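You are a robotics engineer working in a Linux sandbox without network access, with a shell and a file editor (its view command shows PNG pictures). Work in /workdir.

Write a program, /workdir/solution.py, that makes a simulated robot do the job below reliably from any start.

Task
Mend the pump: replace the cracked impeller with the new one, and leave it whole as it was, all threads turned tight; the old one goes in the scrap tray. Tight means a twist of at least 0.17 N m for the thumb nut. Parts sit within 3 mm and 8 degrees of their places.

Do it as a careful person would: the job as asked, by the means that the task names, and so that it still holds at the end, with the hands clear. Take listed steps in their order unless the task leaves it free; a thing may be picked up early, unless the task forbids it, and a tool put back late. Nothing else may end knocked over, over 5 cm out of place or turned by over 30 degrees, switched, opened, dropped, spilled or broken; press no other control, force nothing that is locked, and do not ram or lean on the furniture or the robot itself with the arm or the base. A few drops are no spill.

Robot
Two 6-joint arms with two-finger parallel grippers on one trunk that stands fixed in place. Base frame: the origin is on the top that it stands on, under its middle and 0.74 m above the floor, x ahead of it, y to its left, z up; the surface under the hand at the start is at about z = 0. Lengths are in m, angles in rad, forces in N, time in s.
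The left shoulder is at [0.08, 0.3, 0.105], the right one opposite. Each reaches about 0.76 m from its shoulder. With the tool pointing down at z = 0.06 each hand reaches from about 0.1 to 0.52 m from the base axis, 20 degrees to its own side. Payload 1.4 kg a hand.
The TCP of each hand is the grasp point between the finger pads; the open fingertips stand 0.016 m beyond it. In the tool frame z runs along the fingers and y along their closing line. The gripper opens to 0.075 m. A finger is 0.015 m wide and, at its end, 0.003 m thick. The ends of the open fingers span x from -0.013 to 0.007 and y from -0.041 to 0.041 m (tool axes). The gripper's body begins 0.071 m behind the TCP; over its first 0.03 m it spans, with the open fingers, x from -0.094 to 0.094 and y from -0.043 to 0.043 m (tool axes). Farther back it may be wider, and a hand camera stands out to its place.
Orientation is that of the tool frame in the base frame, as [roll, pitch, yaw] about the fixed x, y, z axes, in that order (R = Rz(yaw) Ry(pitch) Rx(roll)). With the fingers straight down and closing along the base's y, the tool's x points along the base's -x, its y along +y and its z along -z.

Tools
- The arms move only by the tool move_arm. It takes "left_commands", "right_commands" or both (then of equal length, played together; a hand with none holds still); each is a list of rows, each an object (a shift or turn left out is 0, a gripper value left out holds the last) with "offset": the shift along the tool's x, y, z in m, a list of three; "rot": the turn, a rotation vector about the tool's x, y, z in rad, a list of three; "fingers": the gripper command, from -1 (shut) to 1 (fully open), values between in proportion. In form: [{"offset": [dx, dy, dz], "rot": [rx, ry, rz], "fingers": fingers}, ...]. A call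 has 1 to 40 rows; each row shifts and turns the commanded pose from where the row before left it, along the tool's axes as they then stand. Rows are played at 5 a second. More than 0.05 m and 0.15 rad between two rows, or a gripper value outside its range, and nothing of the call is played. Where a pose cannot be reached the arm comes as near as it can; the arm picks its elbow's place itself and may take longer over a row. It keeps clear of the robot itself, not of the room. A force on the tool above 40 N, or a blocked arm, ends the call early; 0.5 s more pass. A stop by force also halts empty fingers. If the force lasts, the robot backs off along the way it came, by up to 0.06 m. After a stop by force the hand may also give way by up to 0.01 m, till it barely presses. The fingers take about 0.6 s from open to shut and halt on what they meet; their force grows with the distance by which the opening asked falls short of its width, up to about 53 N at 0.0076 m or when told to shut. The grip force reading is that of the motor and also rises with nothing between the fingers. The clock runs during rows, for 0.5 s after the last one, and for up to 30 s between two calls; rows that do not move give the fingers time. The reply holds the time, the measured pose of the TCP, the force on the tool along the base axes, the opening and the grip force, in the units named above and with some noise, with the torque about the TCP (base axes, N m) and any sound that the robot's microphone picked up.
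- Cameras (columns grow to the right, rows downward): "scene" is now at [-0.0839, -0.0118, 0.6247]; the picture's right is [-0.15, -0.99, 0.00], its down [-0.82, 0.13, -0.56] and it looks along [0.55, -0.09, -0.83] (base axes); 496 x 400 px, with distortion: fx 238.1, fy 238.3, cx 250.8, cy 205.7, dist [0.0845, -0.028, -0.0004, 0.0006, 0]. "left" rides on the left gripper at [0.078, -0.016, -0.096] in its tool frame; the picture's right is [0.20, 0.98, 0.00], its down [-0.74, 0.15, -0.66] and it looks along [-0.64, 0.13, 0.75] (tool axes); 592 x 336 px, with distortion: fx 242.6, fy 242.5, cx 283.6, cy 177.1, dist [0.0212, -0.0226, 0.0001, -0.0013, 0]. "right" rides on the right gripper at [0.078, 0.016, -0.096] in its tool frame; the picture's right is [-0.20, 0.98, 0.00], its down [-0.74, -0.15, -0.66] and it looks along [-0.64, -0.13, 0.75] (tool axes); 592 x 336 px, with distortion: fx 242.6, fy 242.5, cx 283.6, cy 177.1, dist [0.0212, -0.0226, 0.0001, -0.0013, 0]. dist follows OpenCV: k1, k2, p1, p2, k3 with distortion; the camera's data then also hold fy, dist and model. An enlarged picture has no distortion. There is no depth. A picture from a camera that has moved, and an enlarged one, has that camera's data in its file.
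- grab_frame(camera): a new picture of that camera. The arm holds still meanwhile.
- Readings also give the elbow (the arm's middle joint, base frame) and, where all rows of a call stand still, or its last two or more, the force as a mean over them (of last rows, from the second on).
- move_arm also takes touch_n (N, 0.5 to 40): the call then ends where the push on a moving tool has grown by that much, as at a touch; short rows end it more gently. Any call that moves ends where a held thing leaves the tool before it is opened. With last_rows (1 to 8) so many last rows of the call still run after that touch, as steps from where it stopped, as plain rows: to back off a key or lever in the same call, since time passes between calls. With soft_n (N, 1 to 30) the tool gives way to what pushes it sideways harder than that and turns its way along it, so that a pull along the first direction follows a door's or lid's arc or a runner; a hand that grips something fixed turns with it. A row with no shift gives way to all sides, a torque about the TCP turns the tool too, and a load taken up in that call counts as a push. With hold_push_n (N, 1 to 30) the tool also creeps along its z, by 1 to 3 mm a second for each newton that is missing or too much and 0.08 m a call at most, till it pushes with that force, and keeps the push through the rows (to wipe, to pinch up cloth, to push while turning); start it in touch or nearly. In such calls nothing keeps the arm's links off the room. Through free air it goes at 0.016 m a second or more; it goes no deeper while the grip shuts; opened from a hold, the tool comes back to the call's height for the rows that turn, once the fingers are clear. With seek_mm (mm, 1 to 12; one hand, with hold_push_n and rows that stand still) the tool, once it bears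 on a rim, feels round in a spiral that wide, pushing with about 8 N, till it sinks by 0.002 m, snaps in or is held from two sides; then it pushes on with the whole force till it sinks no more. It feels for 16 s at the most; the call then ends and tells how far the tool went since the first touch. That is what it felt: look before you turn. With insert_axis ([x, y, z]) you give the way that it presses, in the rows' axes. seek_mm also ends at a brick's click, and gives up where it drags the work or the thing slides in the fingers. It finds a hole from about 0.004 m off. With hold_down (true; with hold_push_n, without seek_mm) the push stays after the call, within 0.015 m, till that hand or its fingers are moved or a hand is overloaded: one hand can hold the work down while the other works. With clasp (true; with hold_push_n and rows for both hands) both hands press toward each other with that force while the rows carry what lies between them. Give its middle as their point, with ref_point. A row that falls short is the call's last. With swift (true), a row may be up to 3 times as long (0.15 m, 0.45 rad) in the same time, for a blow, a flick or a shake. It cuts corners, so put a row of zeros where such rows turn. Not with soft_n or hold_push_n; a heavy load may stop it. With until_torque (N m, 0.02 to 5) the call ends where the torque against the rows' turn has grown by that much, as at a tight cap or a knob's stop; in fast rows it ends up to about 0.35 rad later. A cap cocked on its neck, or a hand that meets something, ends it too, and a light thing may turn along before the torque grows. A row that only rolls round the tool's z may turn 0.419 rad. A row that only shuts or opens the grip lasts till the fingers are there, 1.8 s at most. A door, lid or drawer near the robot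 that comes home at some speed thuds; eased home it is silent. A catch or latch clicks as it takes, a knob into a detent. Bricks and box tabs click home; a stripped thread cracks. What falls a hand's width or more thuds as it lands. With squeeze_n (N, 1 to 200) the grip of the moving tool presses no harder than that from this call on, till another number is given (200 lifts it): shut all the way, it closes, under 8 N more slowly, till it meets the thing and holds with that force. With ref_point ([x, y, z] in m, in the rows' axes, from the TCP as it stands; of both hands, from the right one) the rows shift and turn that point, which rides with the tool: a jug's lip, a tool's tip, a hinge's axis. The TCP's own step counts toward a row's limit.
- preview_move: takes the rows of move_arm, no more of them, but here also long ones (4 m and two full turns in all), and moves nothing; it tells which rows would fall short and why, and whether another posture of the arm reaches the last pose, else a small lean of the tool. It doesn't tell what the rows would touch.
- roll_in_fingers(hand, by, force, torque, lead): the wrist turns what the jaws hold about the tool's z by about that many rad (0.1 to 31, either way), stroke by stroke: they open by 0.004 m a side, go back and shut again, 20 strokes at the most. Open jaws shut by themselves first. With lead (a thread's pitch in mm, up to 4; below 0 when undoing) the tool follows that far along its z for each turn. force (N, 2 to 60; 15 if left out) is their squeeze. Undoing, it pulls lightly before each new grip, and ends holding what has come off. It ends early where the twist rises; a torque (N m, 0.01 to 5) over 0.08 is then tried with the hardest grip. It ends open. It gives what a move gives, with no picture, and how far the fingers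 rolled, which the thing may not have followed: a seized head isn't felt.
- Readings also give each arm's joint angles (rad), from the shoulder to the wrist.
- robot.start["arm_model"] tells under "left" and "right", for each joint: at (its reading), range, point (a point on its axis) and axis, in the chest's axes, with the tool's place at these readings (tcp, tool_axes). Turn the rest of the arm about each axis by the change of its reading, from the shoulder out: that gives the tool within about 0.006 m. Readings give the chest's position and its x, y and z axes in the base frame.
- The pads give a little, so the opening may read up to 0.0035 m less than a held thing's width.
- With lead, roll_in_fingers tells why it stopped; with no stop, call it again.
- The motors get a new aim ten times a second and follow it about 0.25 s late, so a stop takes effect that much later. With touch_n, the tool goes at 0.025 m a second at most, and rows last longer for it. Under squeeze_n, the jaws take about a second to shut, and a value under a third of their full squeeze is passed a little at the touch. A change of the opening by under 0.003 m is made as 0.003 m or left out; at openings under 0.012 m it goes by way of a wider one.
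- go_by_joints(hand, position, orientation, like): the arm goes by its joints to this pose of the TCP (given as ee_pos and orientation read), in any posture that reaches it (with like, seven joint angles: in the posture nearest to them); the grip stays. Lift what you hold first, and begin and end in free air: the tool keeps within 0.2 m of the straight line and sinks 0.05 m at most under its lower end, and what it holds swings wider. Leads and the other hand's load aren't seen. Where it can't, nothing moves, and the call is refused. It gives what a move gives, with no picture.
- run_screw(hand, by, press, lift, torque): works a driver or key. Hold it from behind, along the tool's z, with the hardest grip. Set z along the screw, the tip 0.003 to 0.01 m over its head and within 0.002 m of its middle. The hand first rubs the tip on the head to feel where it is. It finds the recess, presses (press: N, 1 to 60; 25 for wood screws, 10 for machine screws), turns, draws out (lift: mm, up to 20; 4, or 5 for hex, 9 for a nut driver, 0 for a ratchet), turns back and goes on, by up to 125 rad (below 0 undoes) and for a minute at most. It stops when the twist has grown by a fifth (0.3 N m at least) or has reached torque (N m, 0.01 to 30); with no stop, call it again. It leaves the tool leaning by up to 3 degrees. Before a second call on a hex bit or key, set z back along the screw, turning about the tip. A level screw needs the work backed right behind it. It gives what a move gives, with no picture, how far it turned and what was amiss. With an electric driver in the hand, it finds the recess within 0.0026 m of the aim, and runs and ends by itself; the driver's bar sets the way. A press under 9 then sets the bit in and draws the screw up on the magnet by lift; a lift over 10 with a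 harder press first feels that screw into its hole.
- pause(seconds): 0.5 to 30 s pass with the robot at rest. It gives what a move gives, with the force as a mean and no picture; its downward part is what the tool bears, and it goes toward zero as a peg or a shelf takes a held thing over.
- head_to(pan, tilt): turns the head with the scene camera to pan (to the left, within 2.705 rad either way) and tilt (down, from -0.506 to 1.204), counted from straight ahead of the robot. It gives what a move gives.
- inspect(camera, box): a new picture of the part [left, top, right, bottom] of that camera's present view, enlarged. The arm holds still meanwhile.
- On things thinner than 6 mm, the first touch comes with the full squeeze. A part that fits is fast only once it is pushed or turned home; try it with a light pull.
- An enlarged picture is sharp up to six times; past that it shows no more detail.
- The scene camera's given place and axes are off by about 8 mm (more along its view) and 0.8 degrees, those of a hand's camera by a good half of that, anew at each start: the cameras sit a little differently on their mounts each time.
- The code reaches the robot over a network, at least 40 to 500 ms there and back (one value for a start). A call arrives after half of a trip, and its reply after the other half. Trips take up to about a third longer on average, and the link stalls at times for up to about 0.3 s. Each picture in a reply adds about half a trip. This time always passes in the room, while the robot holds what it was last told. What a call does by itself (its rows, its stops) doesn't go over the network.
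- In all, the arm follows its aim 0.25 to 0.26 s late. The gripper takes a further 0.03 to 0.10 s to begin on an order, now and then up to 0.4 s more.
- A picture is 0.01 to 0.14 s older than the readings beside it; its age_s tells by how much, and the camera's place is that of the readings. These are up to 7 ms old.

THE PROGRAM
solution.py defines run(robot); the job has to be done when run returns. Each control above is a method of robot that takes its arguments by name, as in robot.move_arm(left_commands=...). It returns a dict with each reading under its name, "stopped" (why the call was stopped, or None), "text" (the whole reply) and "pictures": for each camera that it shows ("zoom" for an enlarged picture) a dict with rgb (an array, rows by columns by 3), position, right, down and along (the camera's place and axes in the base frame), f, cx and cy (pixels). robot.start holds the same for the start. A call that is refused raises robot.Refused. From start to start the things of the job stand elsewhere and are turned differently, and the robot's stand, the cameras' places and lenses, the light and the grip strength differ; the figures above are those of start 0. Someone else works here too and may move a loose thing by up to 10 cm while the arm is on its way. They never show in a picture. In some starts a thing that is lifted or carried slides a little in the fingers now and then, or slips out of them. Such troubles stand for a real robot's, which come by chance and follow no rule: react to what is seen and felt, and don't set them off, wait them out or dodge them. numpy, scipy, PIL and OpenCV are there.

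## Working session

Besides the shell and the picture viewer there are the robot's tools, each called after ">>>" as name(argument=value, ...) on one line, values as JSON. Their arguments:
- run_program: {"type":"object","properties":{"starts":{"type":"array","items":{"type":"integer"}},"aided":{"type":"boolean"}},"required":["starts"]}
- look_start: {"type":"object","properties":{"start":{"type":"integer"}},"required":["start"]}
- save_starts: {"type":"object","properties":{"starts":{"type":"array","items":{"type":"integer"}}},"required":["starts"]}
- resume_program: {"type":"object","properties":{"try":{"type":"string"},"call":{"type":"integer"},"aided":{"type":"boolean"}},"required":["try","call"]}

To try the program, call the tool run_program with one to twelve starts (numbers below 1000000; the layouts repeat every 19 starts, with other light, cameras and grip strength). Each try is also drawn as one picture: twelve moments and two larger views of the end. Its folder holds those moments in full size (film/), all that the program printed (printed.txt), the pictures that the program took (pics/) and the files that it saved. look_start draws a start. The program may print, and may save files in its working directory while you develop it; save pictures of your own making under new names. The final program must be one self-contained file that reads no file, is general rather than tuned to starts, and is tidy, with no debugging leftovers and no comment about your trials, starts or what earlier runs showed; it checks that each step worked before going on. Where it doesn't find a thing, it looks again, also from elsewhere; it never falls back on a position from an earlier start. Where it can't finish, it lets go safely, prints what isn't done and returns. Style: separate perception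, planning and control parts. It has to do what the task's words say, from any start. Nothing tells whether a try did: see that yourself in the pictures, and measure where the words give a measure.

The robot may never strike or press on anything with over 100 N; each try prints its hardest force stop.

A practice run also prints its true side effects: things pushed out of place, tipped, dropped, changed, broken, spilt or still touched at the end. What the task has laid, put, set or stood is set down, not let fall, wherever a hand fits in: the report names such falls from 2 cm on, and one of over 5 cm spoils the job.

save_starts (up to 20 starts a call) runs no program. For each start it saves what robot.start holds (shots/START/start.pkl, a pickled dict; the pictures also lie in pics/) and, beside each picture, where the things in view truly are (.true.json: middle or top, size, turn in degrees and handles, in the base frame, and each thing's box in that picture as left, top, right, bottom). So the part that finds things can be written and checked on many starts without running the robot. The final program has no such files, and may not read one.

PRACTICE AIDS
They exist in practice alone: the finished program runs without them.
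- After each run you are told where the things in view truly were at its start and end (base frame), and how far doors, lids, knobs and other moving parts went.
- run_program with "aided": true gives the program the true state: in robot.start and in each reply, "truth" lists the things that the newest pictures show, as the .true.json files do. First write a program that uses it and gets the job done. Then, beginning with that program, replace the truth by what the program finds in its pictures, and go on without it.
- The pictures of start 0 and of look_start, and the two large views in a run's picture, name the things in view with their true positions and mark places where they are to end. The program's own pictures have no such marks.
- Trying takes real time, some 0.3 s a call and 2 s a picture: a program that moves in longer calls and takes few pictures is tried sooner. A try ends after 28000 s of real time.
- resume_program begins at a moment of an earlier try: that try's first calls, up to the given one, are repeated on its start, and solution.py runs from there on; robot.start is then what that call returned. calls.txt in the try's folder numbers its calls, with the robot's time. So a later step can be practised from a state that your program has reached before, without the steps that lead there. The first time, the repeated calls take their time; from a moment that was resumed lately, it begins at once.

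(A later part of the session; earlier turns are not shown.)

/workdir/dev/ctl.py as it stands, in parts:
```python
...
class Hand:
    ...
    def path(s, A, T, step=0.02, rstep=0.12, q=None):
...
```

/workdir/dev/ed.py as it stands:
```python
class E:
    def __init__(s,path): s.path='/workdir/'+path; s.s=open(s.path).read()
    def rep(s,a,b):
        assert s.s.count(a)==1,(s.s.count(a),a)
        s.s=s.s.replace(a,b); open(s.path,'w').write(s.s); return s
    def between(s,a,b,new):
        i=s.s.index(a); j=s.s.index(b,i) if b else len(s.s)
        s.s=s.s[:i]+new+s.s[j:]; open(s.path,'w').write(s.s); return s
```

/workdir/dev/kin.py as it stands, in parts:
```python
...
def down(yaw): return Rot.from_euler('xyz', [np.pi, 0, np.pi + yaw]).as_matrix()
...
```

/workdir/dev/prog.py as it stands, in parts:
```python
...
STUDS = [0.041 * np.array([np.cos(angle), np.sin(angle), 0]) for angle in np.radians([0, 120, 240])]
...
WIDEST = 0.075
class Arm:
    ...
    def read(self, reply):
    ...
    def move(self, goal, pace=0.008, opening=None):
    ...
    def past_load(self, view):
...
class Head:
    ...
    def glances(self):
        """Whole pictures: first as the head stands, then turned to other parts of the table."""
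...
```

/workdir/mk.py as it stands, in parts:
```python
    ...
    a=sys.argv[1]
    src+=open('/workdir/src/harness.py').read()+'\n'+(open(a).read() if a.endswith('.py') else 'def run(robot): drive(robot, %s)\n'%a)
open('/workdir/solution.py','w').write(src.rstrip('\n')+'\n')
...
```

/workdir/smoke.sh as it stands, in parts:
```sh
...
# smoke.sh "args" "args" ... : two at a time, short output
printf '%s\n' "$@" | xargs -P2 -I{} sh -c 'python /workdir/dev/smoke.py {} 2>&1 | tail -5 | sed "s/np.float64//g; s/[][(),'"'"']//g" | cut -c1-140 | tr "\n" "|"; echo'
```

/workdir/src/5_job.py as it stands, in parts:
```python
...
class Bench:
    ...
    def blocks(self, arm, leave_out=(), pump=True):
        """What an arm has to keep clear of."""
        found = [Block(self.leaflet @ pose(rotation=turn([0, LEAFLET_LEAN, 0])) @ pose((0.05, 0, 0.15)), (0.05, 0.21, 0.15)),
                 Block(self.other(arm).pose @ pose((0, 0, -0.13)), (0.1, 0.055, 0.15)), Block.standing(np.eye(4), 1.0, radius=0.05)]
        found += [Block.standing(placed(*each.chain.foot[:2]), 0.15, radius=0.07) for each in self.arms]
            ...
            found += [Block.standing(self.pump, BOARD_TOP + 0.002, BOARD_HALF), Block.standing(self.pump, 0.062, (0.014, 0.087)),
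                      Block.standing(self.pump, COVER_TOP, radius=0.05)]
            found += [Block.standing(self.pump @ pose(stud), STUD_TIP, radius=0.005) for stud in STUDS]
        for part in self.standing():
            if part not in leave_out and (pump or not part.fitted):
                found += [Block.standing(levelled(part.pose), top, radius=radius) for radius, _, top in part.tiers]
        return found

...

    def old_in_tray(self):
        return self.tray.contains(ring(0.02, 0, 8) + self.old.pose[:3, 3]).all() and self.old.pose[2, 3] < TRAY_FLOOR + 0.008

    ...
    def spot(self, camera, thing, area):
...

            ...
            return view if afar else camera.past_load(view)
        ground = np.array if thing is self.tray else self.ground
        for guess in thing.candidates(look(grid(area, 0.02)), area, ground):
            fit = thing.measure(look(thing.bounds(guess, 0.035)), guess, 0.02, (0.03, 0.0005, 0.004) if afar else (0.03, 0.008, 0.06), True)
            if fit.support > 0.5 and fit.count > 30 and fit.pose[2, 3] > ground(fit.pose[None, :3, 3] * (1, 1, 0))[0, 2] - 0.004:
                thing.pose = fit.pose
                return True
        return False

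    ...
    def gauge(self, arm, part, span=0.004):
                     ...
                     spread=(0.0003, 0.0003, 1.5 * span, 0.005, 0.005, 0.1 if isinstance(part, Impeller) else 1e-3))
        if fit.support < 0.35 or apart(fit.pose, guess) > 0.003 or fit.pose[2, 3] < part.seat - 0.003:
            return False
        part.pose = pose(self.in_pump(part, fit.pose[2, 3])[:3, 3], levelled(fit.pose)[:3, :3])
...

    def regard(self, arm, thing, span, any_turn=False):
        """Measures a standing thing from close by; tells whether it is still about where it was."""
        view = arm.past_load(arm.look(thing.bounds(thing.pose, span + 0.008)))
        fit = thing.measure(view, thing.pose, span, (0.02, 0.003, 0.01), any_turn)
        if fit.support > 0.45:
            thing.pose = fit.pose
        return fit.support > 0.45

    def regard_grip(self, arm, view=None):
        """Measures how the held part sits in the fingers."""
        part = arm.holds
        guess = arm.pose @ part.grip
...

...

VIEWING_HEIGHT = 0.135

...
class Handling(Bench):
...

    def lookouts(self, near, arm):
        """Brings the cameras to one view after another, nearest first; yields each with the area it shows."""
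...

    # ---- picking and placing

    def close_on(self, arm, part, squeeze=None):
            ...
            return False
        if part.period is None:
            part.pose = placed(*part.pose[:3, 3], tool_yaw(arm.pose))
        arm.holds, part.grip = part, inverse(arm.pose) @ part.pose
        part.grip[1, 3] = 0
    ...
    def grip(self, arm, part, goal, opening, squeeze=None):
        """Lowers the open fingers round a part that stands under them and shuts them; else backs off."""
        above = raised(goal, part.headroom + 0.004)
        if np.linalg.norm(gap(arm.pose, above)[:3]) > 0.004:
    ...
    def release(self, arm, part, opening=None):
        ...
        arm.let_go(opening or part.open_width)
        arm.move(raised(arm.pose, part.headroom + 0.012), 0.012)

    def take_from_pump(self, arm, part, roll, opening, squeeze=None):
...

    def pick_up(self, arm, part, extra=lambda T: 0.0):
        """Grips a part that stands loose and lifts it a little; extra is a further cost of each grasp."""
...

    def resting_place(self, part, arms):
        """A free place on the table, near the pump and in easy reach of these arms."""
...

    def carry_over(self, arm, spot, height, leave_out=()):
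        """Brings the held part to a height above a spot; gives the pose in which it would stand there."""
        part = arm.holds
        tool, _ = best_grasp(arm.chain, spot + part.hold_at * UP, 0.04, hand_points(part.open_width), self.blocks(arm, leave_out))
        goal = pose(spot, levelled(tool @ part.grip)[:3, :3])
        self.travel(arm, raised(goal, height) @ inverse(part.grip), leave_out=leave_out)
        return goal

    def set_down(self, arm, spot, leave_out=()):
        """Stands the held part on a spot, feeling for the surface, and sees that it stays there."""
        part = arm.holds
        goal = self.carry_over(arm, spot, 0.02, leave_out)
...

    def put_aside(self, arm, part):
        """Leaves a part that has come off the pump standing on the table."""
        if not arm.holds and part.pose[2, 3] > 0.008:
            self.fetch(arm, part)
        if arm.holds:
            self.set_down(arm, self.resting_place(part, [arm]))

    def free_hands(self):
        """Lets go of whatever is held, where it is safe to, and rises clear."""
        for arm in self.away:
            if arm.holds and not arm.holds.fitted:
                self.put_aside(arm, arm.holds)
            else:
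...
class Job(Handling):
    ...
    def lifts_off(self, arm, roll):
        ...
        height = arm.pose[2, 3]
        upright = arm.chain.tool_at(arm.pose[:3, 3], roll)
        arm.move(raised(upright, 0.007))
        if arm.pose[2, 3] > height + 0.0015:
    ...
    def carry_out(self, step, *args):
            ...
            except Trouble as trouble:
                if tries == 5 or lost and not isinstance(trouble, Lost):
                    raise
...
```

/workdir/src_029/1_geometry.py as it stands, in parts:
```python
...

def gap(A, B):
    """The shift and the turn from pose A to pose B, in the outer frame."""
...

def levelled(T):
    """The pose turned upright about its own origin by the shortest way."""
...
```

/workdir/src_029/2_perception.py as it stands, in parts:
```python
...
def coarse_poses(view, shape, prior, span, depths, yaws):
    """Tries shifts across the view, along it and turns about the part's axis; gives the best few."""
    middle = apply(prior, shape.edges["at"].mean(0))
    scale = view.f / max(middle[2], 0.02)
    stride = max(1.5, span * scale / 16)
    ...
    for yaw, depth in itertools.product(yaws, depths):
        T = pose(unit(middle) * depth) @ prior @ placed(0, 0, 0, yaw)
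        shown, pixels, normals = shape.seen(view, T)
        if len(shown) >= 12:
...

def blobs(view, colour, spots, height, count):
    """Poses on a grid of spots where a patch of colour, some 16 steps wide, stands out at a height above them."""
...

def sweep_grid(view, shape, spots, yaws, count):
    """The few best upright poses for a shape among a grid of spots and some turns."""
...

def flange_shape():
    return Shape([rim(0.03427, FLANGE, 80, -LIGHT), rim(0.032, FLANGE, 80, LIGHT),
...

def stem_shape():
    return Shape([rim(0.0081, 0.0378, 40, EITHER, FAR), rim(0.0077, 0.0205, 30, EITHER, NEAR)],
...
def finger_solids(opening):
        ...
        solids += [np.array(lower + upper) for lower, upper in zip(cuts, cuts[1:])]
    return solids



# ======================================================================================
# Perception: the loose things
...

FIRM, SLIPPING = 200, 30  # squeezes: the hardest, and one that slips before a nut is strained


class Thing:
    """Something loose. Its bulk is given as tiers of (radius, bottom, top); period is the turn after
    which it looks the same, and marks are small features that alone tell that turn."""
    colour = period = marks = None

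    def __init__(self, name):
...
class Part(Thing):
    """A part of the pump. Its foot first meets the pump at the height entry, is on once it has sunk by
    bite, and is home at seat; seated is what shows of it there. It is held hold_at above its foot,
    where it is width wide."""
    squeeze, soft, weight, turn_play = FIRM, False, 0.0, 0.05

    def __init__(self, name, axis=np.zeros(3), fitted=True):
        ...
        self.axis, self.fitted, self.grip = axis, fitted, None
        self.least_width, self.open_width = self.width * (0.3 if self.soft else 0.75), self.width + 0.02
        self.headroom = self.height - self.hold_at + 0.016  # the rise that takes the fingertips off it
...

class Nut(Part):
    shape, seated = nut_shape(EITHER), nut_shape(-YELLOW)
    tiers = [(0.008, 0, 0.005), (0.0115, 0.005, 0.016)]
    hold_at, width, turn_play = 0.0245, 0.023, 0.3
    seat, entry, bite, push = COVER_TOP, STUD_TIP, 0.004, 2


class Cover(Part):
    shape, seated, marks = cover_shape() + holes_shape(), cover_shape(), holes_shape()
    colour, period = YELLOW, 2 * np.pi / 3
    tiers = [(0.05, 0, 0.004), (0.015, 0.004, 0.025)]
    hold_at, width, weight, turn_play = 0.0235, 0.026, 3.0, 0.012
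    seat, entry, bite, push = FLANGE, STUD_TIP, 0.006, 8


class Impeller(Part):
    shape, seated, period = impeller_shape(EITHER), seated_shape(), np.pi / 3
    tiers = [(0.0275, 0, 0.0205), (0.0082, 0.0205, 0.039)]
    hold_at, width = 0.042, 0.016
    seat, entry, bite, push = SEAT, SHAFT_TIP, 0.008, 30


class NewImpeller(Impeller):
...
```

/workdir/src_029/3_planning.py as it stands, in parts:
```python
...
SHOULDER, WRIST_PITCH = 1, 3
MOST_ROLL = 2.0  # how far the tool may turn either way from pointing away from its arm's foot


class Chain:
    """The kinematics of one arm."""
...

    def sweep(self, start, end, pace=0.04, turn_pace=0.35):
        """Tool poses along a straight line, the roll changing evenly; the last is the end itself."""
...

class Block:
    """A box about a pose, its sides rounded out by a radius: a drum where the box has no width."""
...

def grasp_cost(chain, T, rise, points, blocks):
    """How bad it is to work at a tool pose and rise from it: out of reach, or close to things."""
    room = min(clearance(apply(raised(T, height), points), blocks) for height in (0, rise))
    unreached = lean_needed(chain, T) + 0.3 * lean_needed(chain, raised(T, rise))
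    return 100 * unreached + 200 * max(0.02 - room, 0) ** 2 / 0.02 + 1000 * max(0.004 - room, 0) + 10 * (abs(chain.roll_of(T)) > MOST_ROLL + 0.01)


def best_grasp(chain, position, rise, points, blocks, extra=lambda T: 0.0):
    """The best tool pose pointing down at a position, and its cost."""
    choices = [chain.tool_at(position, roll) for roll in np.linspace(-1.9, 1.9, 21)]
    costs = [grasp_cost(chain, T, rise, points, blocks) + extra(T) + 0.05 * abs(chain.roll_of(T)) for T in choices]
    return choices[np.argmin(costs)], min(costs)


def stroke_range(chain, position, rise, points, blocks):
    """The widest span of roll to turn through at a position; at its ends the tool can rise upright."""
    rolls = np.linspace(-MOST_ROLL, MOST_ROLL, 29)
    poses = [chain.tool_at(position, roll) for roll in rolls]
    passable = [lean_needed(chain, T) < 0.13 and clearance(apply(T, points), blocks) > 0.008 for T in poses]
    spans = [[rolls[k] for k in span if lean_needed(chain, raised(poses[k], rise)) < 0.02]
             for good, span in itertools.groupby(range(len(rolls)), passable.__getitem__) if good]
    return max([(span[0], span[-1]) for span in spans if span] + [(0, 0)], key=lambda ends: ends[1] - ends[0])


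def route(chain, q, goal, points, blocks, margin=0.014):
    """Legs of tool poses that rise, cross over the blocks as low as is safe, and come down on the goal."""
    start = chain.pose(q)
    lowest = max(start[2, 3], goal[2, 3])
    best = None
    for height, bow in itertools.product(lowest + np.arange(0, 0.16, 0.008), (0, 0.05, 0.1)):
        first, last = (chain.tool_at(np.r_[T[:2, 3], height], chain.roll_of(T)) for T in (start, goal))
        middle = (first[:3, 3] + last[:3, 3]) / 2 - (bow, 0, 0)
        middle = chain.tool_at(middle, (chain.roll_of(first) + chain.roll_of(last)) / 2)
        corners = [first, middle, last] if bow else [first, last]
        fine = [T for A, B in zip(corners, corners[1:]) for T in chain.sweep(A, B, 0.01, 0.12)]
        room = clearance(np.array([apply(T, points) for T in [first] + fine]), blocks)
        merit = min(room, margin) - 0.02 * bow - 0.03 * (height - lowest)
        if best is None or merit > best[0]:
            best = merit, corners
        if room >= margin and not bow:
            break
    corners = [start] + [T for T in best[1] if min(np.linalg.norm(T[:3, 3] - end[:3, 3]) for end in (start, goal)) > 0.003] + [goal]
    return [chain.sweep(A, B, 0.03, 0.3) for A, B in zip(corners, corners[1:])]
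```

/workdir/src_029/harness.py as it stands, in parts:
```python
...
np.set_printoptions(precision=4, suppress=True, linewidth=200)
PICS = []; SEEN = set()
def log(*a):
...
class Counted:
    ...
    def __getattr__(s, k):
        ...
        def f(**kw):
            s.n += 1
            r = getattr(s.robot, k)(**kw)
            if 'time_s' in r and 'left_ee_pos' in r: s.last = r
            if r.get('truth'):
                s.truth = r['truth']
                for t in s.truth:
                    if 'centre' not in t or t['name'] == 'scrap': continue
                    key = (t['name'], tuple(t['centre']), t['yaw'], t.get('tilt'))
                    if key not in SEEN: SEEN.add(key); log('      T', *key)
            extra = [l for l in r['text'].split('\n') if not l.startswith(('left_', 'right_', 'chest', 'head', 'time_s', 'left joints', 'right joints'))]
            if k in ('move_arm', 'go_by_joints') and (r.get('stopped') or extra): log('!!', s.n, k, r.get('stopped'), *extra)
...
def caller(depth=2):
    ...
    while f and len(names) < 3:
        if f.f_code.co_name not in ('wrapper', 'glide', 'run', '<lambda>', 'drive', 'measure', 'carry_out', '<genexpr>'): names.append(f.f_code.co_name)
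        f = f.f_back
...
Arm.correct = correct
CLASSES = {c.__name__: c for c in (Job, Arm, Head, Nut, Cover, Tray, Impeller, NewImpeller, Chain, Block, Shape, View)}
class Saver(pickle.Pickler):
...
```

```bash
cd /workdir && cat > /tmp/e3.py <<'E'
import sys; sys.path.insert(0,'/workdir/dev')
from ed import E
g=E('src/1_geometry.py')
g.rep('''def gap(A, B):''','''def backed(T, length):
    """A tool pose drawn back along its fingers."""
    return T @ pose(-length * UP)


def turned(vector):
    return pose(rotation=turn(vector))


def gap(A, B):''')
g.rep('''def levelled(T):''','''def tipped(T):
    return lean(T) > 0.5


def levelled(T):''')

p=E('src/2_perception.py')
p.rep('''    """Tries shifts across the view, along it and turns about the part's axis; gives the best few."""
    middle = apply(prior, shape.edges["at"].mean(0))
''','''    """Tries shifts across the view and along it, and turns about the upright; gives the best few."""
    middle, pivot = apply(prior, shape.edges["at"].mean(0)), pose(shape.edges["at"].mean(0) * UP)
    upright = (view.pose @ prior)[2, :3] if tipped(view.pose @ prior) else UP
''')
p.rep('''@ prior @ placed(0, 0, 0, yaw)
        shown, pixels, normals = shape.seen(view, T)''','''@ prior @ pivot @ turned(yaw * upright) @ inverse(pivot)
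        shown, pixels, normals = shape.seen(view, T)''')
p.between('def blobs(','def sweep_grid','''def shown_at(view, points):
    """The pixels of points, and which of them the view shows."""
    pixels = view.project(points)
    return pixels, np.all((pixels > 0) & (pixels < view.size - 1), axis=-1) & (view.sample(view.covered, pixels) == 0)


def highest_peaks(spots, strength, least, count):
    peaks = (strength > least) & (strength == cv2.dilate(strength, np.ones((17, 17))))
    return [pose(spot) for spot in spots[peaks][np.argsort(-strength[peaks])[:count]]]


def blobs(view, colour, spots, height, count):
    """Poses on a grid of spots where a patch of colour, some 16 steps wide, stands out at a height above them."""
    pixels, shown = shown_at(view, spots + height * UP)
    if not shown.any():
        return []
    value = view.sample(view.channels @ colour, pixels)
    value = np.where(shown, value - np.median(value[shown]), 0).astype(np.float32)
    strength = cv2.GaussianBlur(value, (0, 0), 4) - cv2.GaussianBlur(value, (0, 0), 10).clip(0) * 1.5
    return highest_peaks(spots, shown * strength, 0.05, count)


def knots(view, spots, radius, count):
    """Poses on a grid of spots where edges of all directions crowd within a radius, unlike grain and seams."""
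    pixels, shown = shown_at(view, spots + radius * UP)
    if not shown.any():
        return []
    size = radius * view.f / np.median(apply(inverse(view.pose), spots[shown])[:, 2])
    u, v = np.split(slope_image(view, max(size / 8, 1.2)), 2, axis=2)
    uu, uv, vv = (cv2.GaussianBlur((a * b).sum(2), (0, 0), size / 2) for a, b in ((u, u), (u, v), (v, v)))
    strength = np.sqrt(np.maximum(uu + vv - np.hypot(uu - vv, 2 * uv), 0) / 2)
    return highest_peaks(spots, shown * view.sample(strength, pixels), 0.02, count)


''')
p.rep('''def stem_shape():''','''def tumbled_nut_shape():
    """What shows of a nut from any side."""
    rims = (0.01055, 0.016, 36), (0.0032, 0.016, 14), (0.0105, 0.0058, 36), (0.0074, 0.0005, 24), (0.0032, 0, 14)
    walls = [wall(0.0113, 0.0068, 0.0145, 8, EITHER), wall(0.0074, 0.0005, 0.0045, 4, EITHER)]
    return Shape([rim(*size) for size in rims] + walls, [(0, 0, 0.006, 0.0156, 0.0103), (0, 0, 0.0005, 0.006, 0.007)])


def stem_shape():''')
p.rep('''def flange_shape():''','''def pump_solids():
    """The flange, the body and the two hose stubs."""
    stubs = [np.array([(x, side * y, 0.049 + z) for x, z, _ in ring(0.011, 0, 8) for y in (0.036, 0.087)]) for side in (1, -1)]
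    return [drum(0.05, 0.06, FLANGE), drum(0.036, BOARD_TOP, 0.06)] + stubs


def flange_shape():''')
p.rep('''    which it looks the same, and marks are small features that alone tell that turn."""
    colour = period = marks = None
''','''    which it looks the same, marks are small features that alone tell that turn, and stances are the
    poses in which it can come to rest."""
    colour = period = marks = None
    stances = [np.eye(4)]
''')
p.rep('''    bite, and is home at seat; seated is what shows of it there. It is held hold_at above its foot,
    where it is width wide."""
    squeeze, soft, weight, turn_play = FIRM, False, 0.0, 0.05
''','''    bite, and is home at seat; seated is what shows of it there. It is gripped at its waist, where it is
    width wide, with the tool hold_at above its foot or at one of these leans."""
    squeeze, soft, weight, turn_play, leans = FIRM, False, 0.0, 0.05, (0.0,)
''')
p.rep('''self.width * (0.3 if self.soft else 0.75)''','''self.width * (0.3 if self.soft else 0.55)''')
p.between('class Nut(Part):','class Cover(Part):','''class Nut(Part):
    shape, seated, tumbled = nut_shape(EITHER), nut_shape(-YELLOW), tumbled_nut_shape()
    tiers = [(0.008, 0, 0.005), (0.0115, 0.005, 0.016)]
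    stances = [pose(middle * UP, turn([0, angle, 0])) @ pose(-0.008 * UP)
               for angle, middle in ((0, 0.008), (0.91, 0.0102), (np.pi / 2, 0.0113), (np.pi, 0.008))]
    waist, hold_at, width, turn_play, leans = 0.0108, 0.0245, 0.023, 0.3, np.linspace(-MOST_LEAN, MOST_LEAN, 7)
    seat, entry, bite, push = COVER_TOP, STUD_TIP, 0.004, 2

    def candidates(self, view, area, ground):
        found = super().candidates(view, area, ground)[:2]
        others = knots(view, ground(grid(area, self.radius / 8)), self.radius, 5)
        return found + [T for T in others if all(apart(T, other) > 0.01 for other in found)]

    def measure(self, view, guess, span, spread, any_turn=False, squash=None):
        if not tipped(guess):
            return super().measure(view, guess, span, spread)
        (level, height, _), axes = spread, np.kron(np.eye(2), guess[:3, :3])
        spread = axes.T @ np.diag(np.square([level, level, height, 0.05, 0.05, 30 if any_turn else 0.2])) @ axes
        return locate(view, self.tumbled, guess, span, 0, np.arange(-9, 9) * np.pi / 9 if any_turn else (0.0,), spread)


''')
p.rep('''hold_at, width, weight, turn_play = 0.0235, 0.026, 3.0, 0.012''','''waist, hold_at, width, weight, turn_play = 0.0145, 0.0235, 0.026, 3.0, 0.012''')
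p.rep('''hold_at, width = 0.042, 0.016''','''waist, hold_at, width = 0.030, 0.042, 0.016''')
p.rep('''FIRM, SLIPPING = 200, 30  # squeezes: the hardest, and one that slips before a nut is strained
''','''FIRM, SLIPPING = 200, 30  # squeezes: the hardest, and one that slips before a nut is strained
MOST_LEAN = 0.66          # of the tool, before the gripper's body nears the table
''')
p.rep('''    return solids



''','''    return solids


''')

l=E('src/3_planning.py')
l.rep('''MOST_ROLL = 2.0  # how far the tool may turn either way from pointing away from its arm's foot
''','''MOST_ROLL = 2.0  # how far the tool may turn either way from pointing away from its arm's foot
ROLLS = np.linspace(-1.9, 1.9, 21)
''')
l.between('    def sweep(self, start, end','class Block','''    def upright(self, T):
        return self.tool_at(T[:3, 3], self.roll_of(T))

    def sweep(self, start, end, pace=0.04, turn_pace=0.35):
        """Tool poses along a straight line, roll and lean changing evenly; the last is the end itself."""
        first, last = (np.r_[T[:3, 3], self.roll_of(T), leaning(T) * gap(np.eye(4), inverse(self.upright(T)) @ T)[3:]]
                       for T in (start, end))
        count = int(np.ceil(max(np.linalg.norm((last - first)[:3]) / pace, np.linalg.norm((last - first)[3:]) / turn_pace, 1e-3)))
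        return [self.tool_at(at[:3], at[3]) @ turned(at[4:]) for at in np.linspace(first, last, count + 1)[1:-1]] + [end]


''')
l.rep('''class Chain:''','''def leaning(T):
    """Whether a tool pose is meant to lean, rather than to point straight down."""
    return lean(T) < np.pi - 0.15


class Chain:''')
l.between('def grasp_cost','def stroke_range','''def grasp_cost(chain, T, rise, points, blocks):
    """How bad it is to work at a tool pose and draw back from it: out of reach, or close to things."""
    room = min(clearance(apply(backed(T, length), points), blocks) for length in (0, rise))
    unreached = lean_needed(chain, T) + 0.3 * lean_needed(chain, backed(T, rise))
    cramped = 200 * max(0.02 - room, 0) ** 2 / 0.02 + 1000 * max(0.004 - room, 0)
    return 100 * unreached + cramped + 10 * (abs(chain.roll_of(T)) > MOST_ROLL + 0.01)


def best_pose(chain, choices, rise, points, blocks, extra=lambda T: 0.0):
    """The best among some tool poses, and its cost."""
    costs = [grasp_cost(chain, T, rise, points, blocks) + extra(T) + 0.05 * abs(chain.roll_of(T)) for T in choices]
    return choices[np.argmin(costs)], min(costs)


def best_grasp(chain, position, rise, points, blocks):
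    """The best tool pose pointing down at a position, and its cost."""
    return best_pose(chain, [chain.tool_at(position, roll) for roll in ROLLS], rise, points, blocks)


def grasps(chain, part):
    """Tool poses that have the fingers on both sides of a part's waist, however it lies."""
    waist, length = apply(part.pose, part.waist * UP), part.hold_at - part.waist
    yaws = heading(waist - chain.foot) + ROLLS
    if tipped(part.pose):
        yaws, length = np.r_[yaws, heading(part.pose[:3, 2]) + np.array([0, np.pi])], 0.0105
    return [backed(pointing_down(waist, yaw) @ turned([0, angle, 0]), length) for yaw in yaws for angle in part.leans]


def awkwardness(T, part, blocks):
    """The cost of a grasp that leans, has to lean to stand the part up, is crosswise or cannot see the part."""
    axis, eye = part.pose[:3, 2] @ T[:3, :3], apply(backed(T, 0.02), (0.078, 0, -0.096))
    hidden = clearance(np.linspace(eye, apply(part.pose, part.waist * UP), 30)[:-3], blocks) < 0.005
    angles = np.pi - lean(T), np.pi - lean(inverse(T) @ part.pose)
    return 1.5 * np.square(angles).sum() + tipped(part.pose) * 6 * (abs(axis[1]) > 0.1) + 2 * hidden


def righting(grip):
    """The lean of the tool that brings a part with this grip upright, or as near to it as may be."""
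    return turned(unit(np.cross(UP, grip[:3, 2])) * min(np.pi - lean(grip), MOST_LEAN))


''')
l.rep('''    corners = [start] + [T for T in best[1] if min(np.linalg.norm(T[:3, 3] - end[:3, 3]) for end in (start, goal)) > 0.003] + [goal]
''','''    corners = [T for T in best[1] if all(leaning(end) or np.linalg.norm(gap(T, end)[:3]) > 0.003 for end in (start, goal))]
    corners = [start] + corners + [goal]
''')

j=E('src/5_job.py')
j.rep('''Block(self.leaflet @ pose(rotation=turn([0, LEAFLET_LEAN, 0])) @''','''Block(self.leaflet @ turned([0, LEAFLET_LEAN, 0]) @''')
j.rep('''                      Block.standing(self.pump, COVER_TOP, radius=0.05)]''','''                      Block.standing(self.pump, 0.06, radius=0.04), Block.standing(raised(self.pump, 0.058), 0.018, radius=0.05)]''')
j.rep('''        for part in self.standing():
            if part not in leave_out and (pump or not part.fitted):
                found += [Block.standing(levelled(part.pose), top, radius=radius) for radius, _, top in part.tiers]''','''        for part in self.standing():
            if part not in leave_out and (pump or not part.fitted):
                found += [Block.standing(part.pose, top, radius=radius) for radius, _, top in part.tiers]''')
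j.rep('''    def old_in_tray(self):''','''    def past_others(self, view, thing, T):
        """The view with all left out that is in front of a thing at pose T."""
        solids = [apply(self.pump, solid) for solid in pump_solids()]
        solids += [solid for part in self.standing() if part is not thing for solid in part.solids(part.pose)]
        middle = apply(T, thing.height / 2 * UP)
        return view.covering([solid for solid in solids if solid[:, 2].min() > middle[2] or solid[:, 2].max() > middle[2]
                              and apart(view.pose, pose(solid.mean(0))) < apart(view.pose, pose(middle))])

    def old_in_tray(self):''')
j.rep('''            fit = thing.measure(look(thing.bounds(guess, 0.035)), guess, 0.02, (0.03, 0.0005, 0.004) if afar else (0.03, 0.008, 0.06), True)
            if fit.support > 0.5 and fit.count > 30 and fit.pose[2, 3] > ground(fit.pose[None, :3, 3] * (1, 1, 0))[0, 2] - 0.004:
                thing.pose = fit.pose
                return True
''','''            view = self.past_others(look(thing.bounds(guess, 0.035)), thing, guess)
            fits = [thing.measure(view, guess @ stance, 0.02, spread, any_turn=True) for stance in thing.stances]
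            fit = max(fits, key=lambda fit: fit.support * (fit.count > 30))
            if fit.support > 0.5 and fit.count > 30 and fit.pose[2, 3] > ground(fit.pose[None, :3, 3] * (1, 1, 0))[0, 2] - 0.004:
                thing.pose = fit.pose
                return True
''')
j.rep('''        ground = np.array if thing is self.tray else self.ground
''','''        ground = np.array if thing is self.tray else self.ground
        spread = (0.03, 0.0005, 0.004) if afar else (0.03, 0.01, 0.06)
''')
j.between('    def regard(self, arm, thing','    def regard_grip','''    def regard(self, arm, thing, span, any_turn=False):
        """Measures a standing thing from close by; tells whether it is, or is hidden, about where it was."""
        view = self.past_others(arm.past_load(arm.look(thing.bounds(thing.pose, span + 0.008))), thing, thing.pose)
        if shown_at(view, thing.bounds(thing.pose))[1].mean() < 0.3:
            return True
        fit = thing.measure(view, thing.pose, span, (0.02, 0.003, 0.01), any_turn)
        if fit.support > 0.45:
            thing.pose = fit.pose
        return fit.support > 0.45

''')
j.between('    def lookouts(self','    # ---- picking and placing','''    def hand_views(self, near):
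        """Choices of tool poses for each further look, with the spot looked at: round the pump's foot and over the table."""
        centre, yaws = self.pump[:3, 3], np.arange(12) * np.pi / 6
        places = sorted(grid(((0.17, -0.3), (0.45, 0.31)), 0.12).reshape(-1, 3), key=lambda place: np.linalg.norm(place - near))
        table = [([pointing_down(place + VIEWING_HEIGHT * UP, yaw) for yaw in yaws], place) for place in places[:9]]
        pump = [([pointing_down(centre + VIEWING_HEIGHT * UP, yaw) @ pose((0.05, 0, 0))], centre) for yaw in yaws[::2]]
        return table[:2] + pump + table[2:]

    def lookouts(self, near, arm):
        """Brings the cameras to one view after another; yields each with the area it shows."""
        if arm:
            yield arm, around(near, 0.2)
        self.clear_hands()
        yield self.head, around(near) if arm else TABLE
        views = self.hand_views(near)
        for choices, place in views:
            plans = {arm: best_pose(arm.chain, choices, 0, self.load_points(arm), self.blocks(arm)) for arm in self.arms}
            arm = min(plans, key=lambda arm: plans[arm][1] + (arm not in self.away))
            if plans[arm][1] < 20:
                self.meet_pump(arm)
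                self.travel(arm, plans[arm][0])
                yield arm, around(place)
        self.clear_hands()
        for _ in self.head.glances():
            for _, place in views[::4]:
                yield self.head, around(place)

    def on_its_axis(self, arm, part):
        """Looks whether a lost part sits on its axis in the pump, as when it has fallen back."""
        last, part.pose, part.fitted = levelled(part.pose), None, False
        above = self.in_pump(part, VIEWING_HEIGHT)[:3, 3]
        self.travel(arm, best_grasp(arm.chain, above, 0, hand_points(WIDEST), self.blocks(arm))[0], WIDEST)
        part.pose = pose(self.in_pump(part, (part.seat + part.entry) / 2)[:3, 3], last[:3, :3])
        with contextlib.suppress(Trouble):
            if self.gauge(arm, part, 0.014):
                part.fitted = part.pose[2, 3] < part.entry - part.bite
                return True
        return False

    def search(self, thing, arm=None):
        """Finds a thing whose place is not known; arm is the one that has just missed it."""
        last = self.pump if thing.pose is None else thing.pose
        if isinstance(thing, Part) and arm and self.on_its_axis(arm, thing):
            return
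        thing.pose = None
        if not any(self.spot(camera, thing, area) for camera, area in self.lookouts(last[:3, 3], arm)):
            raise Trouble(f"the {thing.name} cannot be found")
        if thing.marks:
            thing.pose = thing.pose @ placed(0, 0, 0, thing.period * round(gap(thing.pose, last)[5] / thing.period))

''')
j.rep('VIEWING_HEIGHT = 0.135','VIEWING_HEIGHT = 0.14')
j.rep('''        if part.period is None:
            part.pose = placed(*part.pose[:3, 3], tool_yaw(arm.pose))
''','''        if part.period is None and (not tipped(part.pose) or abs(part.pose[:3, 2] @ arm.pose[:3, 1]) > 0.25):
            part.pose = placed(*apply(part.pose, part.waist * UP) - part.waist * UP, tool_yaw(arm.pose))
''')
j.rep('''        above = raised(goal, part.headroom + 0.004)''','''        above = backed(goal, part.headroom + 0.004)''')
j.rep('''        arm.move(raised(arm.pose, part.headroom + 0.012), 0.012)
''','''        arm.move(raised(arm.chain.upright(arm.pose), part.headroom + 0.012), 0.012)
''')
j.between('    def pick_up(self','    def resting_place','''    def plan_grasp(self, arm, part, extra=lambda T: 0.0):
        """The best tool pose for gripping a loose part, and its cost; extra is a further cost of each pose."""
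        blocks = self.blocks(arm, [part])
        return best_pose(arm.chain, grasps(arm.chain, part), 0.04, hand_points(part.open_width), blocks,
                         lambda T: extra(T) + awkwardness(T, part, blocks))

    def pick_up(self, arm, part, extra=lambda T: 0.0):
        """Grips a loose part and lifts it a little."""
        self.meet_pump(arm)
        for _ in range(3):
            for length, span in ((0.04, 0.02), (part.headroom + 0.008, 0.005)):
                goal, cost = self.plan_grasp(arm, part, extra)
                if cost > 45:
                    raise Trouble(f"the {part.name} lies where it cannot be gripped")
                self.travel(arm, backed(goal, length), part.open_width, [part] * (span < 0.01))
                if not self.regard(arm, part, span, any_turn=span > 0.01):
                    raise Lost(part, arm, "is no longer where it stood")
            goal = min(grasps(arm.chain, part), key=lambda T: np.linalg.norm(gap(T, goal)))
            if self.grip(arm, part, goal, part.open_width):
                arm.move(backed(arm.pose, 0.015))
                return
        raise Trouble(f"the {part.name} could not be picked up")

    def fetch(self, arm, part, extra=lambda T: 0.0):
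        """Picks a part up with the tool pointing straight down."""
        self.put_aside(arm, part)
        self.pick_up(arm, part, lambda T: extra(T) + 100 * leaning(T))

''')
j.between('    def carry_over(self','    def set_down','''    def carry_over(self, arm, spot, height, leave_out=()):
        """Brings the held part to a height above a spot; gives the pose in which it would rest there."""
        part = arm.holds
        choices = [arm.chain.tool_at(spot + part.hold_at * UP, roll) @ righting(part.grip) for roll in ROLLS]
        tool, _ = best_pose(arm.chain, choices, 0.04, hand_points(part.open_width), self.blocks(arm, leave_out))
        goal = pose(spot, (tool @ part.grip)[:3, :3])
        goal = raised(goal, spot[2] - part.bounds(goal)[:, 2].min())
        self.travel(arm, raised(goal, height) @ inverse(part.grip), leave_out=leave_out)
        return goal

''')
j.between('    def put_aside(self','    def free_hands','''    def put_aside(self, arm, part):
        """Leaves a loose part standing on the table, where this arm can take it from straight above."""
        carrier = arm
        if not arm.holds:
            plans = {each: self.plan_grasp(each, part) for each in self.arms}
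            carrier = min(plans, key=lambda each: plans[each][1] - 5 * (each is arm))
            if carrier is arm and part.pose[2, 3] < 0.008 and not tipped(part.pose) and not leaning(plans[arm][0]):
                return
            self.pick_up(carrier, part)
        self.set_down(carrier, self.resting_place(part, [arm] + [carrier] * (carrier is not arm)))

''')
j.rep('''        upright = arm.chain.tool_at(arm.pose[:3, 3], roll)
''','''        upright = arm.chain.tool_at(arm.pose[:3, 3], roll)
''')
j.rep('''if tries == 5 or lost''','''if tries == 7 or lost''')
E
python /tmp/e3.py && python mk.py && cat smoke.sh && grep -h "gauge<" runs/02[789]_*/log.txt | grep -v "sight_pump" | awk '{print $3, $4}' | sed -E 's/gauge<(regrip)<.*> */\1 /' | awk '{k=$1; v=$2; n[k]++; if(!(k in m)||v<m[k])m[k]=v; s[k]+=v} END{for(k in n)print k,n[k],m[k],s[k]/n[k]}'
```

```text
#!/bin/bash
# smoke.sh "args" "args" ... : two at a time, short output
printf '%s\n' "$@" | xargs -P2 -I{} sh -c 'python /workdir/dev/smoke.py {} 2>&1 | tail -5 | sed "s/np.float64//g; s/[][(),'"'"']//g" | cut -c1-140 | tr "\n" "|"; echo'
gauge<install<fit_new 16 0.85 0.919375
gauge<regrip<unscrew 159 0.23 0.533648
gauge<regrip<screw_on 221 0.50 0.641267
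gauge<tighten<<module> 42 0.38 0.636429
gauge<regrip<tighten 1 0.68 0.68
gauge<install<<module> 14 0.74 0.862143
gauge<search<<module> 1 0.37 0.37
```

```bash
cd /workdir && cat > /tmp/t.py <<'E'
import sys,glob,os
sys.path.insert(0,'/workdir/dev')
from show import *
res={'nut':[], 'cover':[], 'covers':[]}
for run in sorted(os.path.basename(r) for r in glob.glob('/workdir/runs/029_*')):
    P=load(run)
    ks=[k for k,p in enumerate(P) if p['tag'].startswith('sight_pump<take_from_pump<take_by')]
    if len(ks)<2: continue
    for which,k in (('nut',ks[0]),('cover',ks[1])):
        p=P[k]; v=mkview(p); pump=p['fit']
        for part in ([Nut('n',s) for s in STUDS] if which=='nut' else [Cover('c')]):
            g=pump@placed(*part.axis[:2],(part.seat+part.entry)/2)
            f=locate(v,part.seated,g,0.014,spread=(0.0003,0.0003,0.021,.005,.005,1e-3))
            ok=not(apart(f.pose,g)>0.003 or f.pose[2,3]<part.seat-0.003)
            res[which].append('%.2f%s'%(f.support,'*' if ok else ''))
        if which=='cover':
            f=part.measure(v,pump@placed(0,0,FLANGE),0.02,(0.03,0.01,0.06),True); res['covers'].append('%.2f@%.0f'%(f.support,1000*f.pose[2,3]))
for k in res: print(k,*res[k])
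E
python /tmp/t.py
```

```text
nut 0.20 0.23 0.17 0.19* 0.26 0.37 0.06* 0.31 0.27 0.24 0.27 0.20 0.05 0.19 0.09 0.27 0.18 0.05 0.00* 0.23 0.31 0.10 0.29 0.19 0.20 0.24 0.14 0.10 0.21 0.16
cover 0.58 0.18* 0.51 0.57 0.49 0.59 0.59 0.59 0.15* 0.53
covers 0.48@66 0.44@67 0.43@67 0.48@66 0.37@68 0.52@67 0.50@67 0.49@68 0.42@68 0.42@67
```

```bash
cd /workdir && cat > /tmp/e4.py <<'E'
import sys; sys.path.insert(0,'/workdir/dev')
from ed import E
j=E('src/5_job.py')
j.rep('''        if fit.support < 0.35 or apart(fit.pose, guess) > 0.003 or fit.pose[2, 3] < part.seat - 0.003:
''','''        convincing = fit.support > (0.35 if isinstance(part, Nut) else 0.65)
        if not convincing or apart(fit.pose, guess) > 0.003 or fit.pose[2, 3] < part.seat - 0.003:
''')
j.rep('''            if fit.support > 0.5 and fit.count > 30 and fit.pose[2, 3] > ground(fit.pose[None, :3, 3] * (1, 1, 0))[0, 2] - 0.004:
''','''            sunk = fit.pose[2, 3] < ground(fit.pose[None, :3, 3] * (1, 1, 0))[0, 2] - 0.004
            if fit.support > thing.convincing and fit.count > 30 and not sunk:
''')
p=E('src/2_perception.py')
p.rep('''    poses in which it can come to rest."""
    colour = period = marks = None
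    stances = [np.eye(4)]
''','''    poses in which it can come to rest. A search takes a fit for it from the support convincing on."""
    colour = period = marks = None
    stances, convincing = [np.eye(4)], 0.5
''')
p.rep('''    colour, period = YELLOW, 2 * np.pi / 3
''','''    colour, period, convincing = YELLOW, 2 * np.pi / 3, 0.6
''')
h=E('src/harness.py')
h.rep('''            s.n += 1
            r = getattr(s.robot, k)(**kw)
''','''            s.n += 1
            drop = k == 'move_arm' and DROP.pop('now', None)
            if drop:
                key = [x for x in kw if x.endswith('_commands')][0]; rows = [dict(x) for x in kw[key]]
                i = int(drop[0] * len(rows)); log('   EMULATED DROP row', i, 'of', len(rows))
                rows = (rows + [{}] * 4)[:i + 5]; rows = [dict(x) for x in rows] + [{}, {}]
                rows[i]['fingers'] = 2 * (drop[1] + 0.008) / 0.075 - 1; rows[i + 3]['fingers'] = -1.0; kw[key] = rows
            r = getattr(s.robot, k)(**kw)
            if drop: r['stopped'] = 'emulated'
''')
h.rep('PICS = []; SEEN = set()','PICS = []; SEEN = set(); DROP = {}')
h.rep('''CLASSES = {''','''_travel = Handling.travel
def travel(s, arm, *a, **k):
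    if arm.holds:
        key = (arm.holds.name, 'in' if 'mate' in caller() else 'out')
        if key in DROP:
            s.go_home(s.other(arm)); DROP['now'] = DROP.pop(key), arm.holds.width
    return _travel(s, arm, *a, **k)
Handling.travel = travel
def plan_drops(robot, names, ways, seed=0, chance=1.0):
    rng = np.random.default_rng(int(abs(robot.start['left_ee_pos'][2]) * 1e4 + robot.start['pictures']['scene']['f'] * 10) + seed)
    for n in names:
        for w in ways:
            f, c = rng.random(2)
            if c < chance: DROP[n, w] = 0.05 + 0.8 * f
NUTS = ['thumb nut %d' % k for k in (1, 2, 3)]
CLASSES = {''')
h.rep("('wrapper', 'glide',","('wrapper', 'glide', '<listcomp>',")
E
python /tmp/e4.py; python mk.py; ./smoke.sh '0' '7 drop=cover inplace=1' '5 move=new miss=9' '3 drop=nut'
```

```text
the cover lies where it cannot be gripped; trying again|the cover lies where it cannot be gripped; trying again|the cover lies where it cannot be gripped; trying again|Stopped because the cover lies where it cannot be gripped. Not done: put the cover on; screw on thumb nut 1; screw on thumb nut 2; screw on |7 calls 221 15s clearance 0.0139 take_from_pump unscrew carry_out lean 0.6 settle hover mate install|
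The pump is mended.|0 calls 358 23s clearance 0.0138 pick_up fetch screw_on lean 1.0 glide move hover mate|
the cover lies where it cannot be gripped; trying again|the cover lies where it cannot be gripped; trying again|the cover lies where it cannot be gripped; trying again|Stopped because the cover lies where it cannot be gripped. Not done: put the cover on; screw on thumb nut 1; screw on thumb nut 2; screw on |5 calls 222 17s clearance 0.0139 take_from_pump unscrew carry_out lean 0.5 settle hover mate install|
the thumb nut 1 slipped out of the fingers; trying again|The pump is mended.|3 calls 359 26s clearance 0.0145 mate install fit_new lean 1.3 glide move hover mate|
```

```bash
cd /workdir && cat dev/smoke.py | head -90
```

```text
"""python dev/smoke.py start [fault...]: runs the job on a kinematic fake robot with perfect perception"""
import sys,pickle,json,glob,time,inspect as ins
sys.path.insert(0,'/workdir/dev')
import prog
from prog import *
np.set_printoptions(precision=3,suppress=True)
N=int(sys.argv[1]); FAULTS=dict(a.split('=') for a in sys.argv[2:])
start=pickle.load(open(f'/workdir/shots/{N}/start.pkl','rb'))
tr={t['name']:t for f in glob.glob(f'/workdir/shots/{N}/pics/*scene.true.json') for t in (lambda d:d if isinstance(d,list) else d.get('things',d))(json.load(open(f)))}
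at=lambda n,dy=0: placed(*tr[n].get('centre',tr[n].get('middle'))[:2],0,np.radians(tr[n].get('yaw',0)+dy))
class Fake:
    class Refused(Exception): pass
    def __init__(s): s.start=start; s.n=0; s.job=None; s.worst=(1,None); s.lean=(0,None)
    def setup(s,job):
        s.job=job; s.cmd={a.side:a.pose for a in job.arms}; s.q={a.side:a.q for a in job.arms}; s.w={a.side:.075 for a in job.arms}
    def reply(s):
        r={'stopped':None}
        for a in s.job.arms:
            T=a.motors.pose(s.q[a.side]); j=np.zeros(7); j[a.motors.joints]=s.q[a.side]
            names=[f.function for f in ins.stack(0)]
            r.update({a.side+'_ee_pos':T[:3,3],a.side+'_orientation':Rotation.from_matrix(T[:3,:3]).as_euler('xyz'),a.side+'_joint angles':j,a.side+'_opening':s.w[a.side],a.side+'_wrist_torque':[0,0,.5 if 'turn_tight' in names else .07]})
        return r
    def move_arm(s,**k):
        s.n+=1; names=[f.function for f in ins.stack(0)]
        for a in s.job.arms:
            rows=k.get(a.side+'_commands')
            if rows is None: continue
            assert 1<=len(rows)<=40
            for row in rows:
                o,r=np.array(row.get('offset',[0,0,0.])),np.array(row.get('rot',[0,0,0.]))
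                assert np.linalg.norm(o)<=(.15 if k.get('swift') else .05) and np.linalg.norm(r)<=(.45 if k.get('swift') else .15),(o,r,names)
                s.cmd[a.side]=s.cmd[a.side]@pose(o,turn(r))
                if 'fingers' in row:
                    w=(row['fingers']+1)/2*.075
                    near=min([p for p in s.job.parts if p.pose is not None],key=lambda p:np.linalg.norm(p.grasp_point()-s.cmd[a.side][:3,3]))
                    s.w[a.side]=max(w,(a.holds or near).width-.001) if w==0 else w
            q=a.motors.solve(s.cmd[a.side],s.q[a.side] if np.abs(a.sent-s.q[a.side]).max()<.05 else a.sent)
            d=q-s.q[a.side]; q=s.q[a.side]+np.sign(d)*np.maximum(np.abs(d)-SLIDING,0)
            if a.holds:
                p=a.holds; P=a.motors.pose(q)@p.grip
                floor=(THREAD_START if isinstance(p,Nut) and not p.fitted else p.seat) if apart(a.motors.pose(s.q[a.side])@p.grip if 'slide' in names else P,s.job.in_pump(p,0))<.008 else s.job.ground(P[None,:3,3]*(1,1,0))[0,2]
                if 'slide' in names: q=a.motors.solve(raised(a.motors.pose(s.q[a.side]),max(floor,P[2,3])-(a.motors.pose(s.q[a.side])@p.grip)[2,3]),q)
                elif P[2,3]<floor: q=a.motors.solve(raised(a.motors.pose(q),floor-P[2,3]),q)
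            s.q[a.side]=q
            if 'grip' in names or 'hover' in names:
                l=np.degrees(np.arccos(min(1,-a.motors.pose(q)[2,2])))
                if l>s.lean[0]: s.lean=(round(l,1),names[2:6])
            if a.holds and FAULTS.get('drop','?') in a.holds.name and 'travel' in names: FAULTS.pop('drop'); s.w[a.side]=0
        return s.reply()
    def go_by_joints(s,hand,position,orientation):
        s.cmd[hand]=pose(position,Rotation.from_euler('xyz',orientation).as_matrix()); return s.reply()
    def inspect(s,camera,box):
        assert box[2]>box[0] and box[3]>box[1]; return {'pictures':{'zoom':start['pictures'][camera]}}
    def grab_frame(s,camera): return {'pictures':{camera:start['pictures'][camera]}}
    def head_to(s,pan,tilt): pass
robot=Fake(); MISSES=[int(FAULTS.get('miss',0))]
def locate(view,shape,guess,*a,**k):
    f=ins.stack(0); names=[x.function for x in f]; me=f[1].frame.f_locals
    if 'spot' in names:
        if MISSES[0]>0 and 'survey' not in names: MISSES[0]-=1; return Fit(guess,0,0)
        t=me['self']; return Fit(at('scrap tray') if t is robot.job.tray else at('new impeller') if t is robot.job.new else LAST.get(t,guess),.9,99)
    if 'pick_up' in names and 'regard' in names and FAULTS.get('move','?') in me['self'].name:
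        FAULTS.pop('move'); LAST[me['self']]=guess; return Fit(guess,0,0)
    if 'gauge' in names and 'sight_pump' not in names and 'search' in names: return Fit(guess,float(FAULTS.get('inplace',0)),99)
    if 'gauge' in names and 'sight_pump' not in names and 'install' in names: return Fit(raised(guess,me['part'].seat-guess[2,3]),.9,99)
    return Fit(guess,.9,99)
LAST={}; Cover.weight=0
prog.locate=locate; prog.best_turn=lambda v,m,T,p:T
Thing.candidates=lambda s,v,area,g:[pose(g(grid(area,.1))[0,0]*(1,1,0))]
def find_pump(s): s.pump=at('pump cover',90); s.leaflet=at('pump leaflet',90)@pose((-.096+.028,0,0))
Bench.find_pump=find_pump
_init=Job.__init__
def init(s,r): _init(s,r); r.setup(s)
Job.__init__=init
_route=route
def route2(chain,q,goal,points,blocks,**k):
    legs=_route(chain,q,goal,points,blocks,**k); qs=chain.follow([T for l in legs for T in l],q)
    c=min(clearance(apply(chain.pose(x),points),blocks) for x in qs[:-1]) if len(qs)>1 else 1
    if c<robot.worst[0]: robot.worst=(round(c,4),[x.function for x in ins.stack(0)][2:5])
    return legs
prog.route=route2
_co=Job.carry_out
def co(s,step,*a):
    _co(s,step,*a)
    if FAULTS.get('v'): print(step.__name__,robot.n,[x.side for x in s.away],robot.worst,robot.lean); robot.worst=(1,None); robot.lean=(0,None)
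Job.carry_out=co
t=time.time(); run(robot); print(N,'calls',robot.n,'%.0fs'%(time.time()-t),'clearance',robot.worst,'lean',robot.lean)
```

```bash
cd /workdir && python - <<'E'
import re
s=open('dev/smoke.py').read()
s=s.replace("t=time.time(); run(robot)","""_pg=Handling.plan_grasp
def pg(s,arm,part,extra=lambda T:0.0):
    T,c=_pg(s,arm,part,extra)
    if FAULTS.get('costs') and c>3: print(part.name,arm.side,part.pose[:3,3],'cost %.1f extra %.1f roll %.2f'%(c,extra(T),arm.chain.roll_of(T)))
    return T,c
Handling.plan_grasp=pg
t=time.time(); run(robot)""")
open('dev/smoke.py','w').write(s)
E
python dev/smoke.py 5 costs=1 | grep -v "^the" | uniq | head -12 | cut -c1-150
```

```text
cover left [ 0.345 -0.21   0.   ] cost 174.3 extra 0.0 roll -1.90
cover right [ 0.345 -0.21   0.   ] cost 109.4 extra 109.4 roll 0.57
cover left [ 0.345 -0.21   0.   ] cost 174.3 extra 0.0 roll -1.90
cover right [ 0.345 -0.21   0.   ] cost 110.4 extra 108.4 roll -0.38
cover left [ 0.345 -0.21   0.   ] cost 174.3 extra 0.0 roll -1.90
cover right [ 0.345 -0.21   0.   ] cost 107.4 extra 107.4 roll 0.76
cover left [ 0.345 -0.21   0.   ] cost 174.3 extra 0.0 roll -1.90
cover right [ 0.345 -0.21   0.   ] cost 104.4 extra 98.9 roll -0.57
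cover left [ 0.345 -0.21   0.   ] cost 174.3 extra 0.0 roll -1.90
cover right [ 0.345 -0.21   0.   ] cost 91.3 extra 91.3 roll -0.19
cover left [ 0.345 -0.21   0.   ] cost 174.3 extra 0.0 roll -1.90
cover right [ 0.345 -0.21   0.   ] cost 60.0 extra 60.0 roll 0.00
```

```bash
cd /workdir && cat > /tmp/e5.py <<'E'
import sys; sys.path.insert(0,'/workdir/dev')
from ed import E
j=E('src/5_job.py')
j.rep('''Block(self.other(arm).pose @ pose((0, 0, -0.13))''','''Block(backed(self.other(arm).home, 0.13)''')
j.rep('''        """What an arm has to keep clear of."""''','''        """What an arm has to keep clear of while the other one is at home."""''')
j.rep('''                if cost > 45:''','''                if cost - extra(goal) > 45:''')
E
python /tmp/e5.py; python mk.py; ./smoke.sh '5 costs=1' '7 drop=cover inplace=1' '5 move=new miss=9' '17 costs=1'
cat > dev/x_drop.py <<'E'
def run(robot):
    plan_drops(robot, NUTS, ['out'])
    drive(robot, last=3)
E
python mk.py dev/x_drop.py
```

```text
cover left  0.345 -0.21   0.    cost 174.3 extra 0.0 roll -1.90|The pump is mended.|5 calls 368 23s clearance 0.0138 pick_up fetch screw_on lean 1.2 glide move hover mate|
the cover slipped out of the fingers; trying again|The pump is mended.|7 calls 377 25s clearance 0.0139 pick_up fetch screw_on lean 1.2 glide move hover mate|
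the new impeller is no longer where it stood; trying again|The pump is mended.|5 calls 383 24s clearance 0.0138 pick_up fetch screw_on lean 1.2 glide move hover mate|
cover left  0.42 -0.15 -0.   cost 104.6 extra 0.0 roll -1.90|The pump is mended.|17 calls 364 24s clearance 0.0139 pick_up fetch screw_on lean 1.2 glide move hover mate|
```

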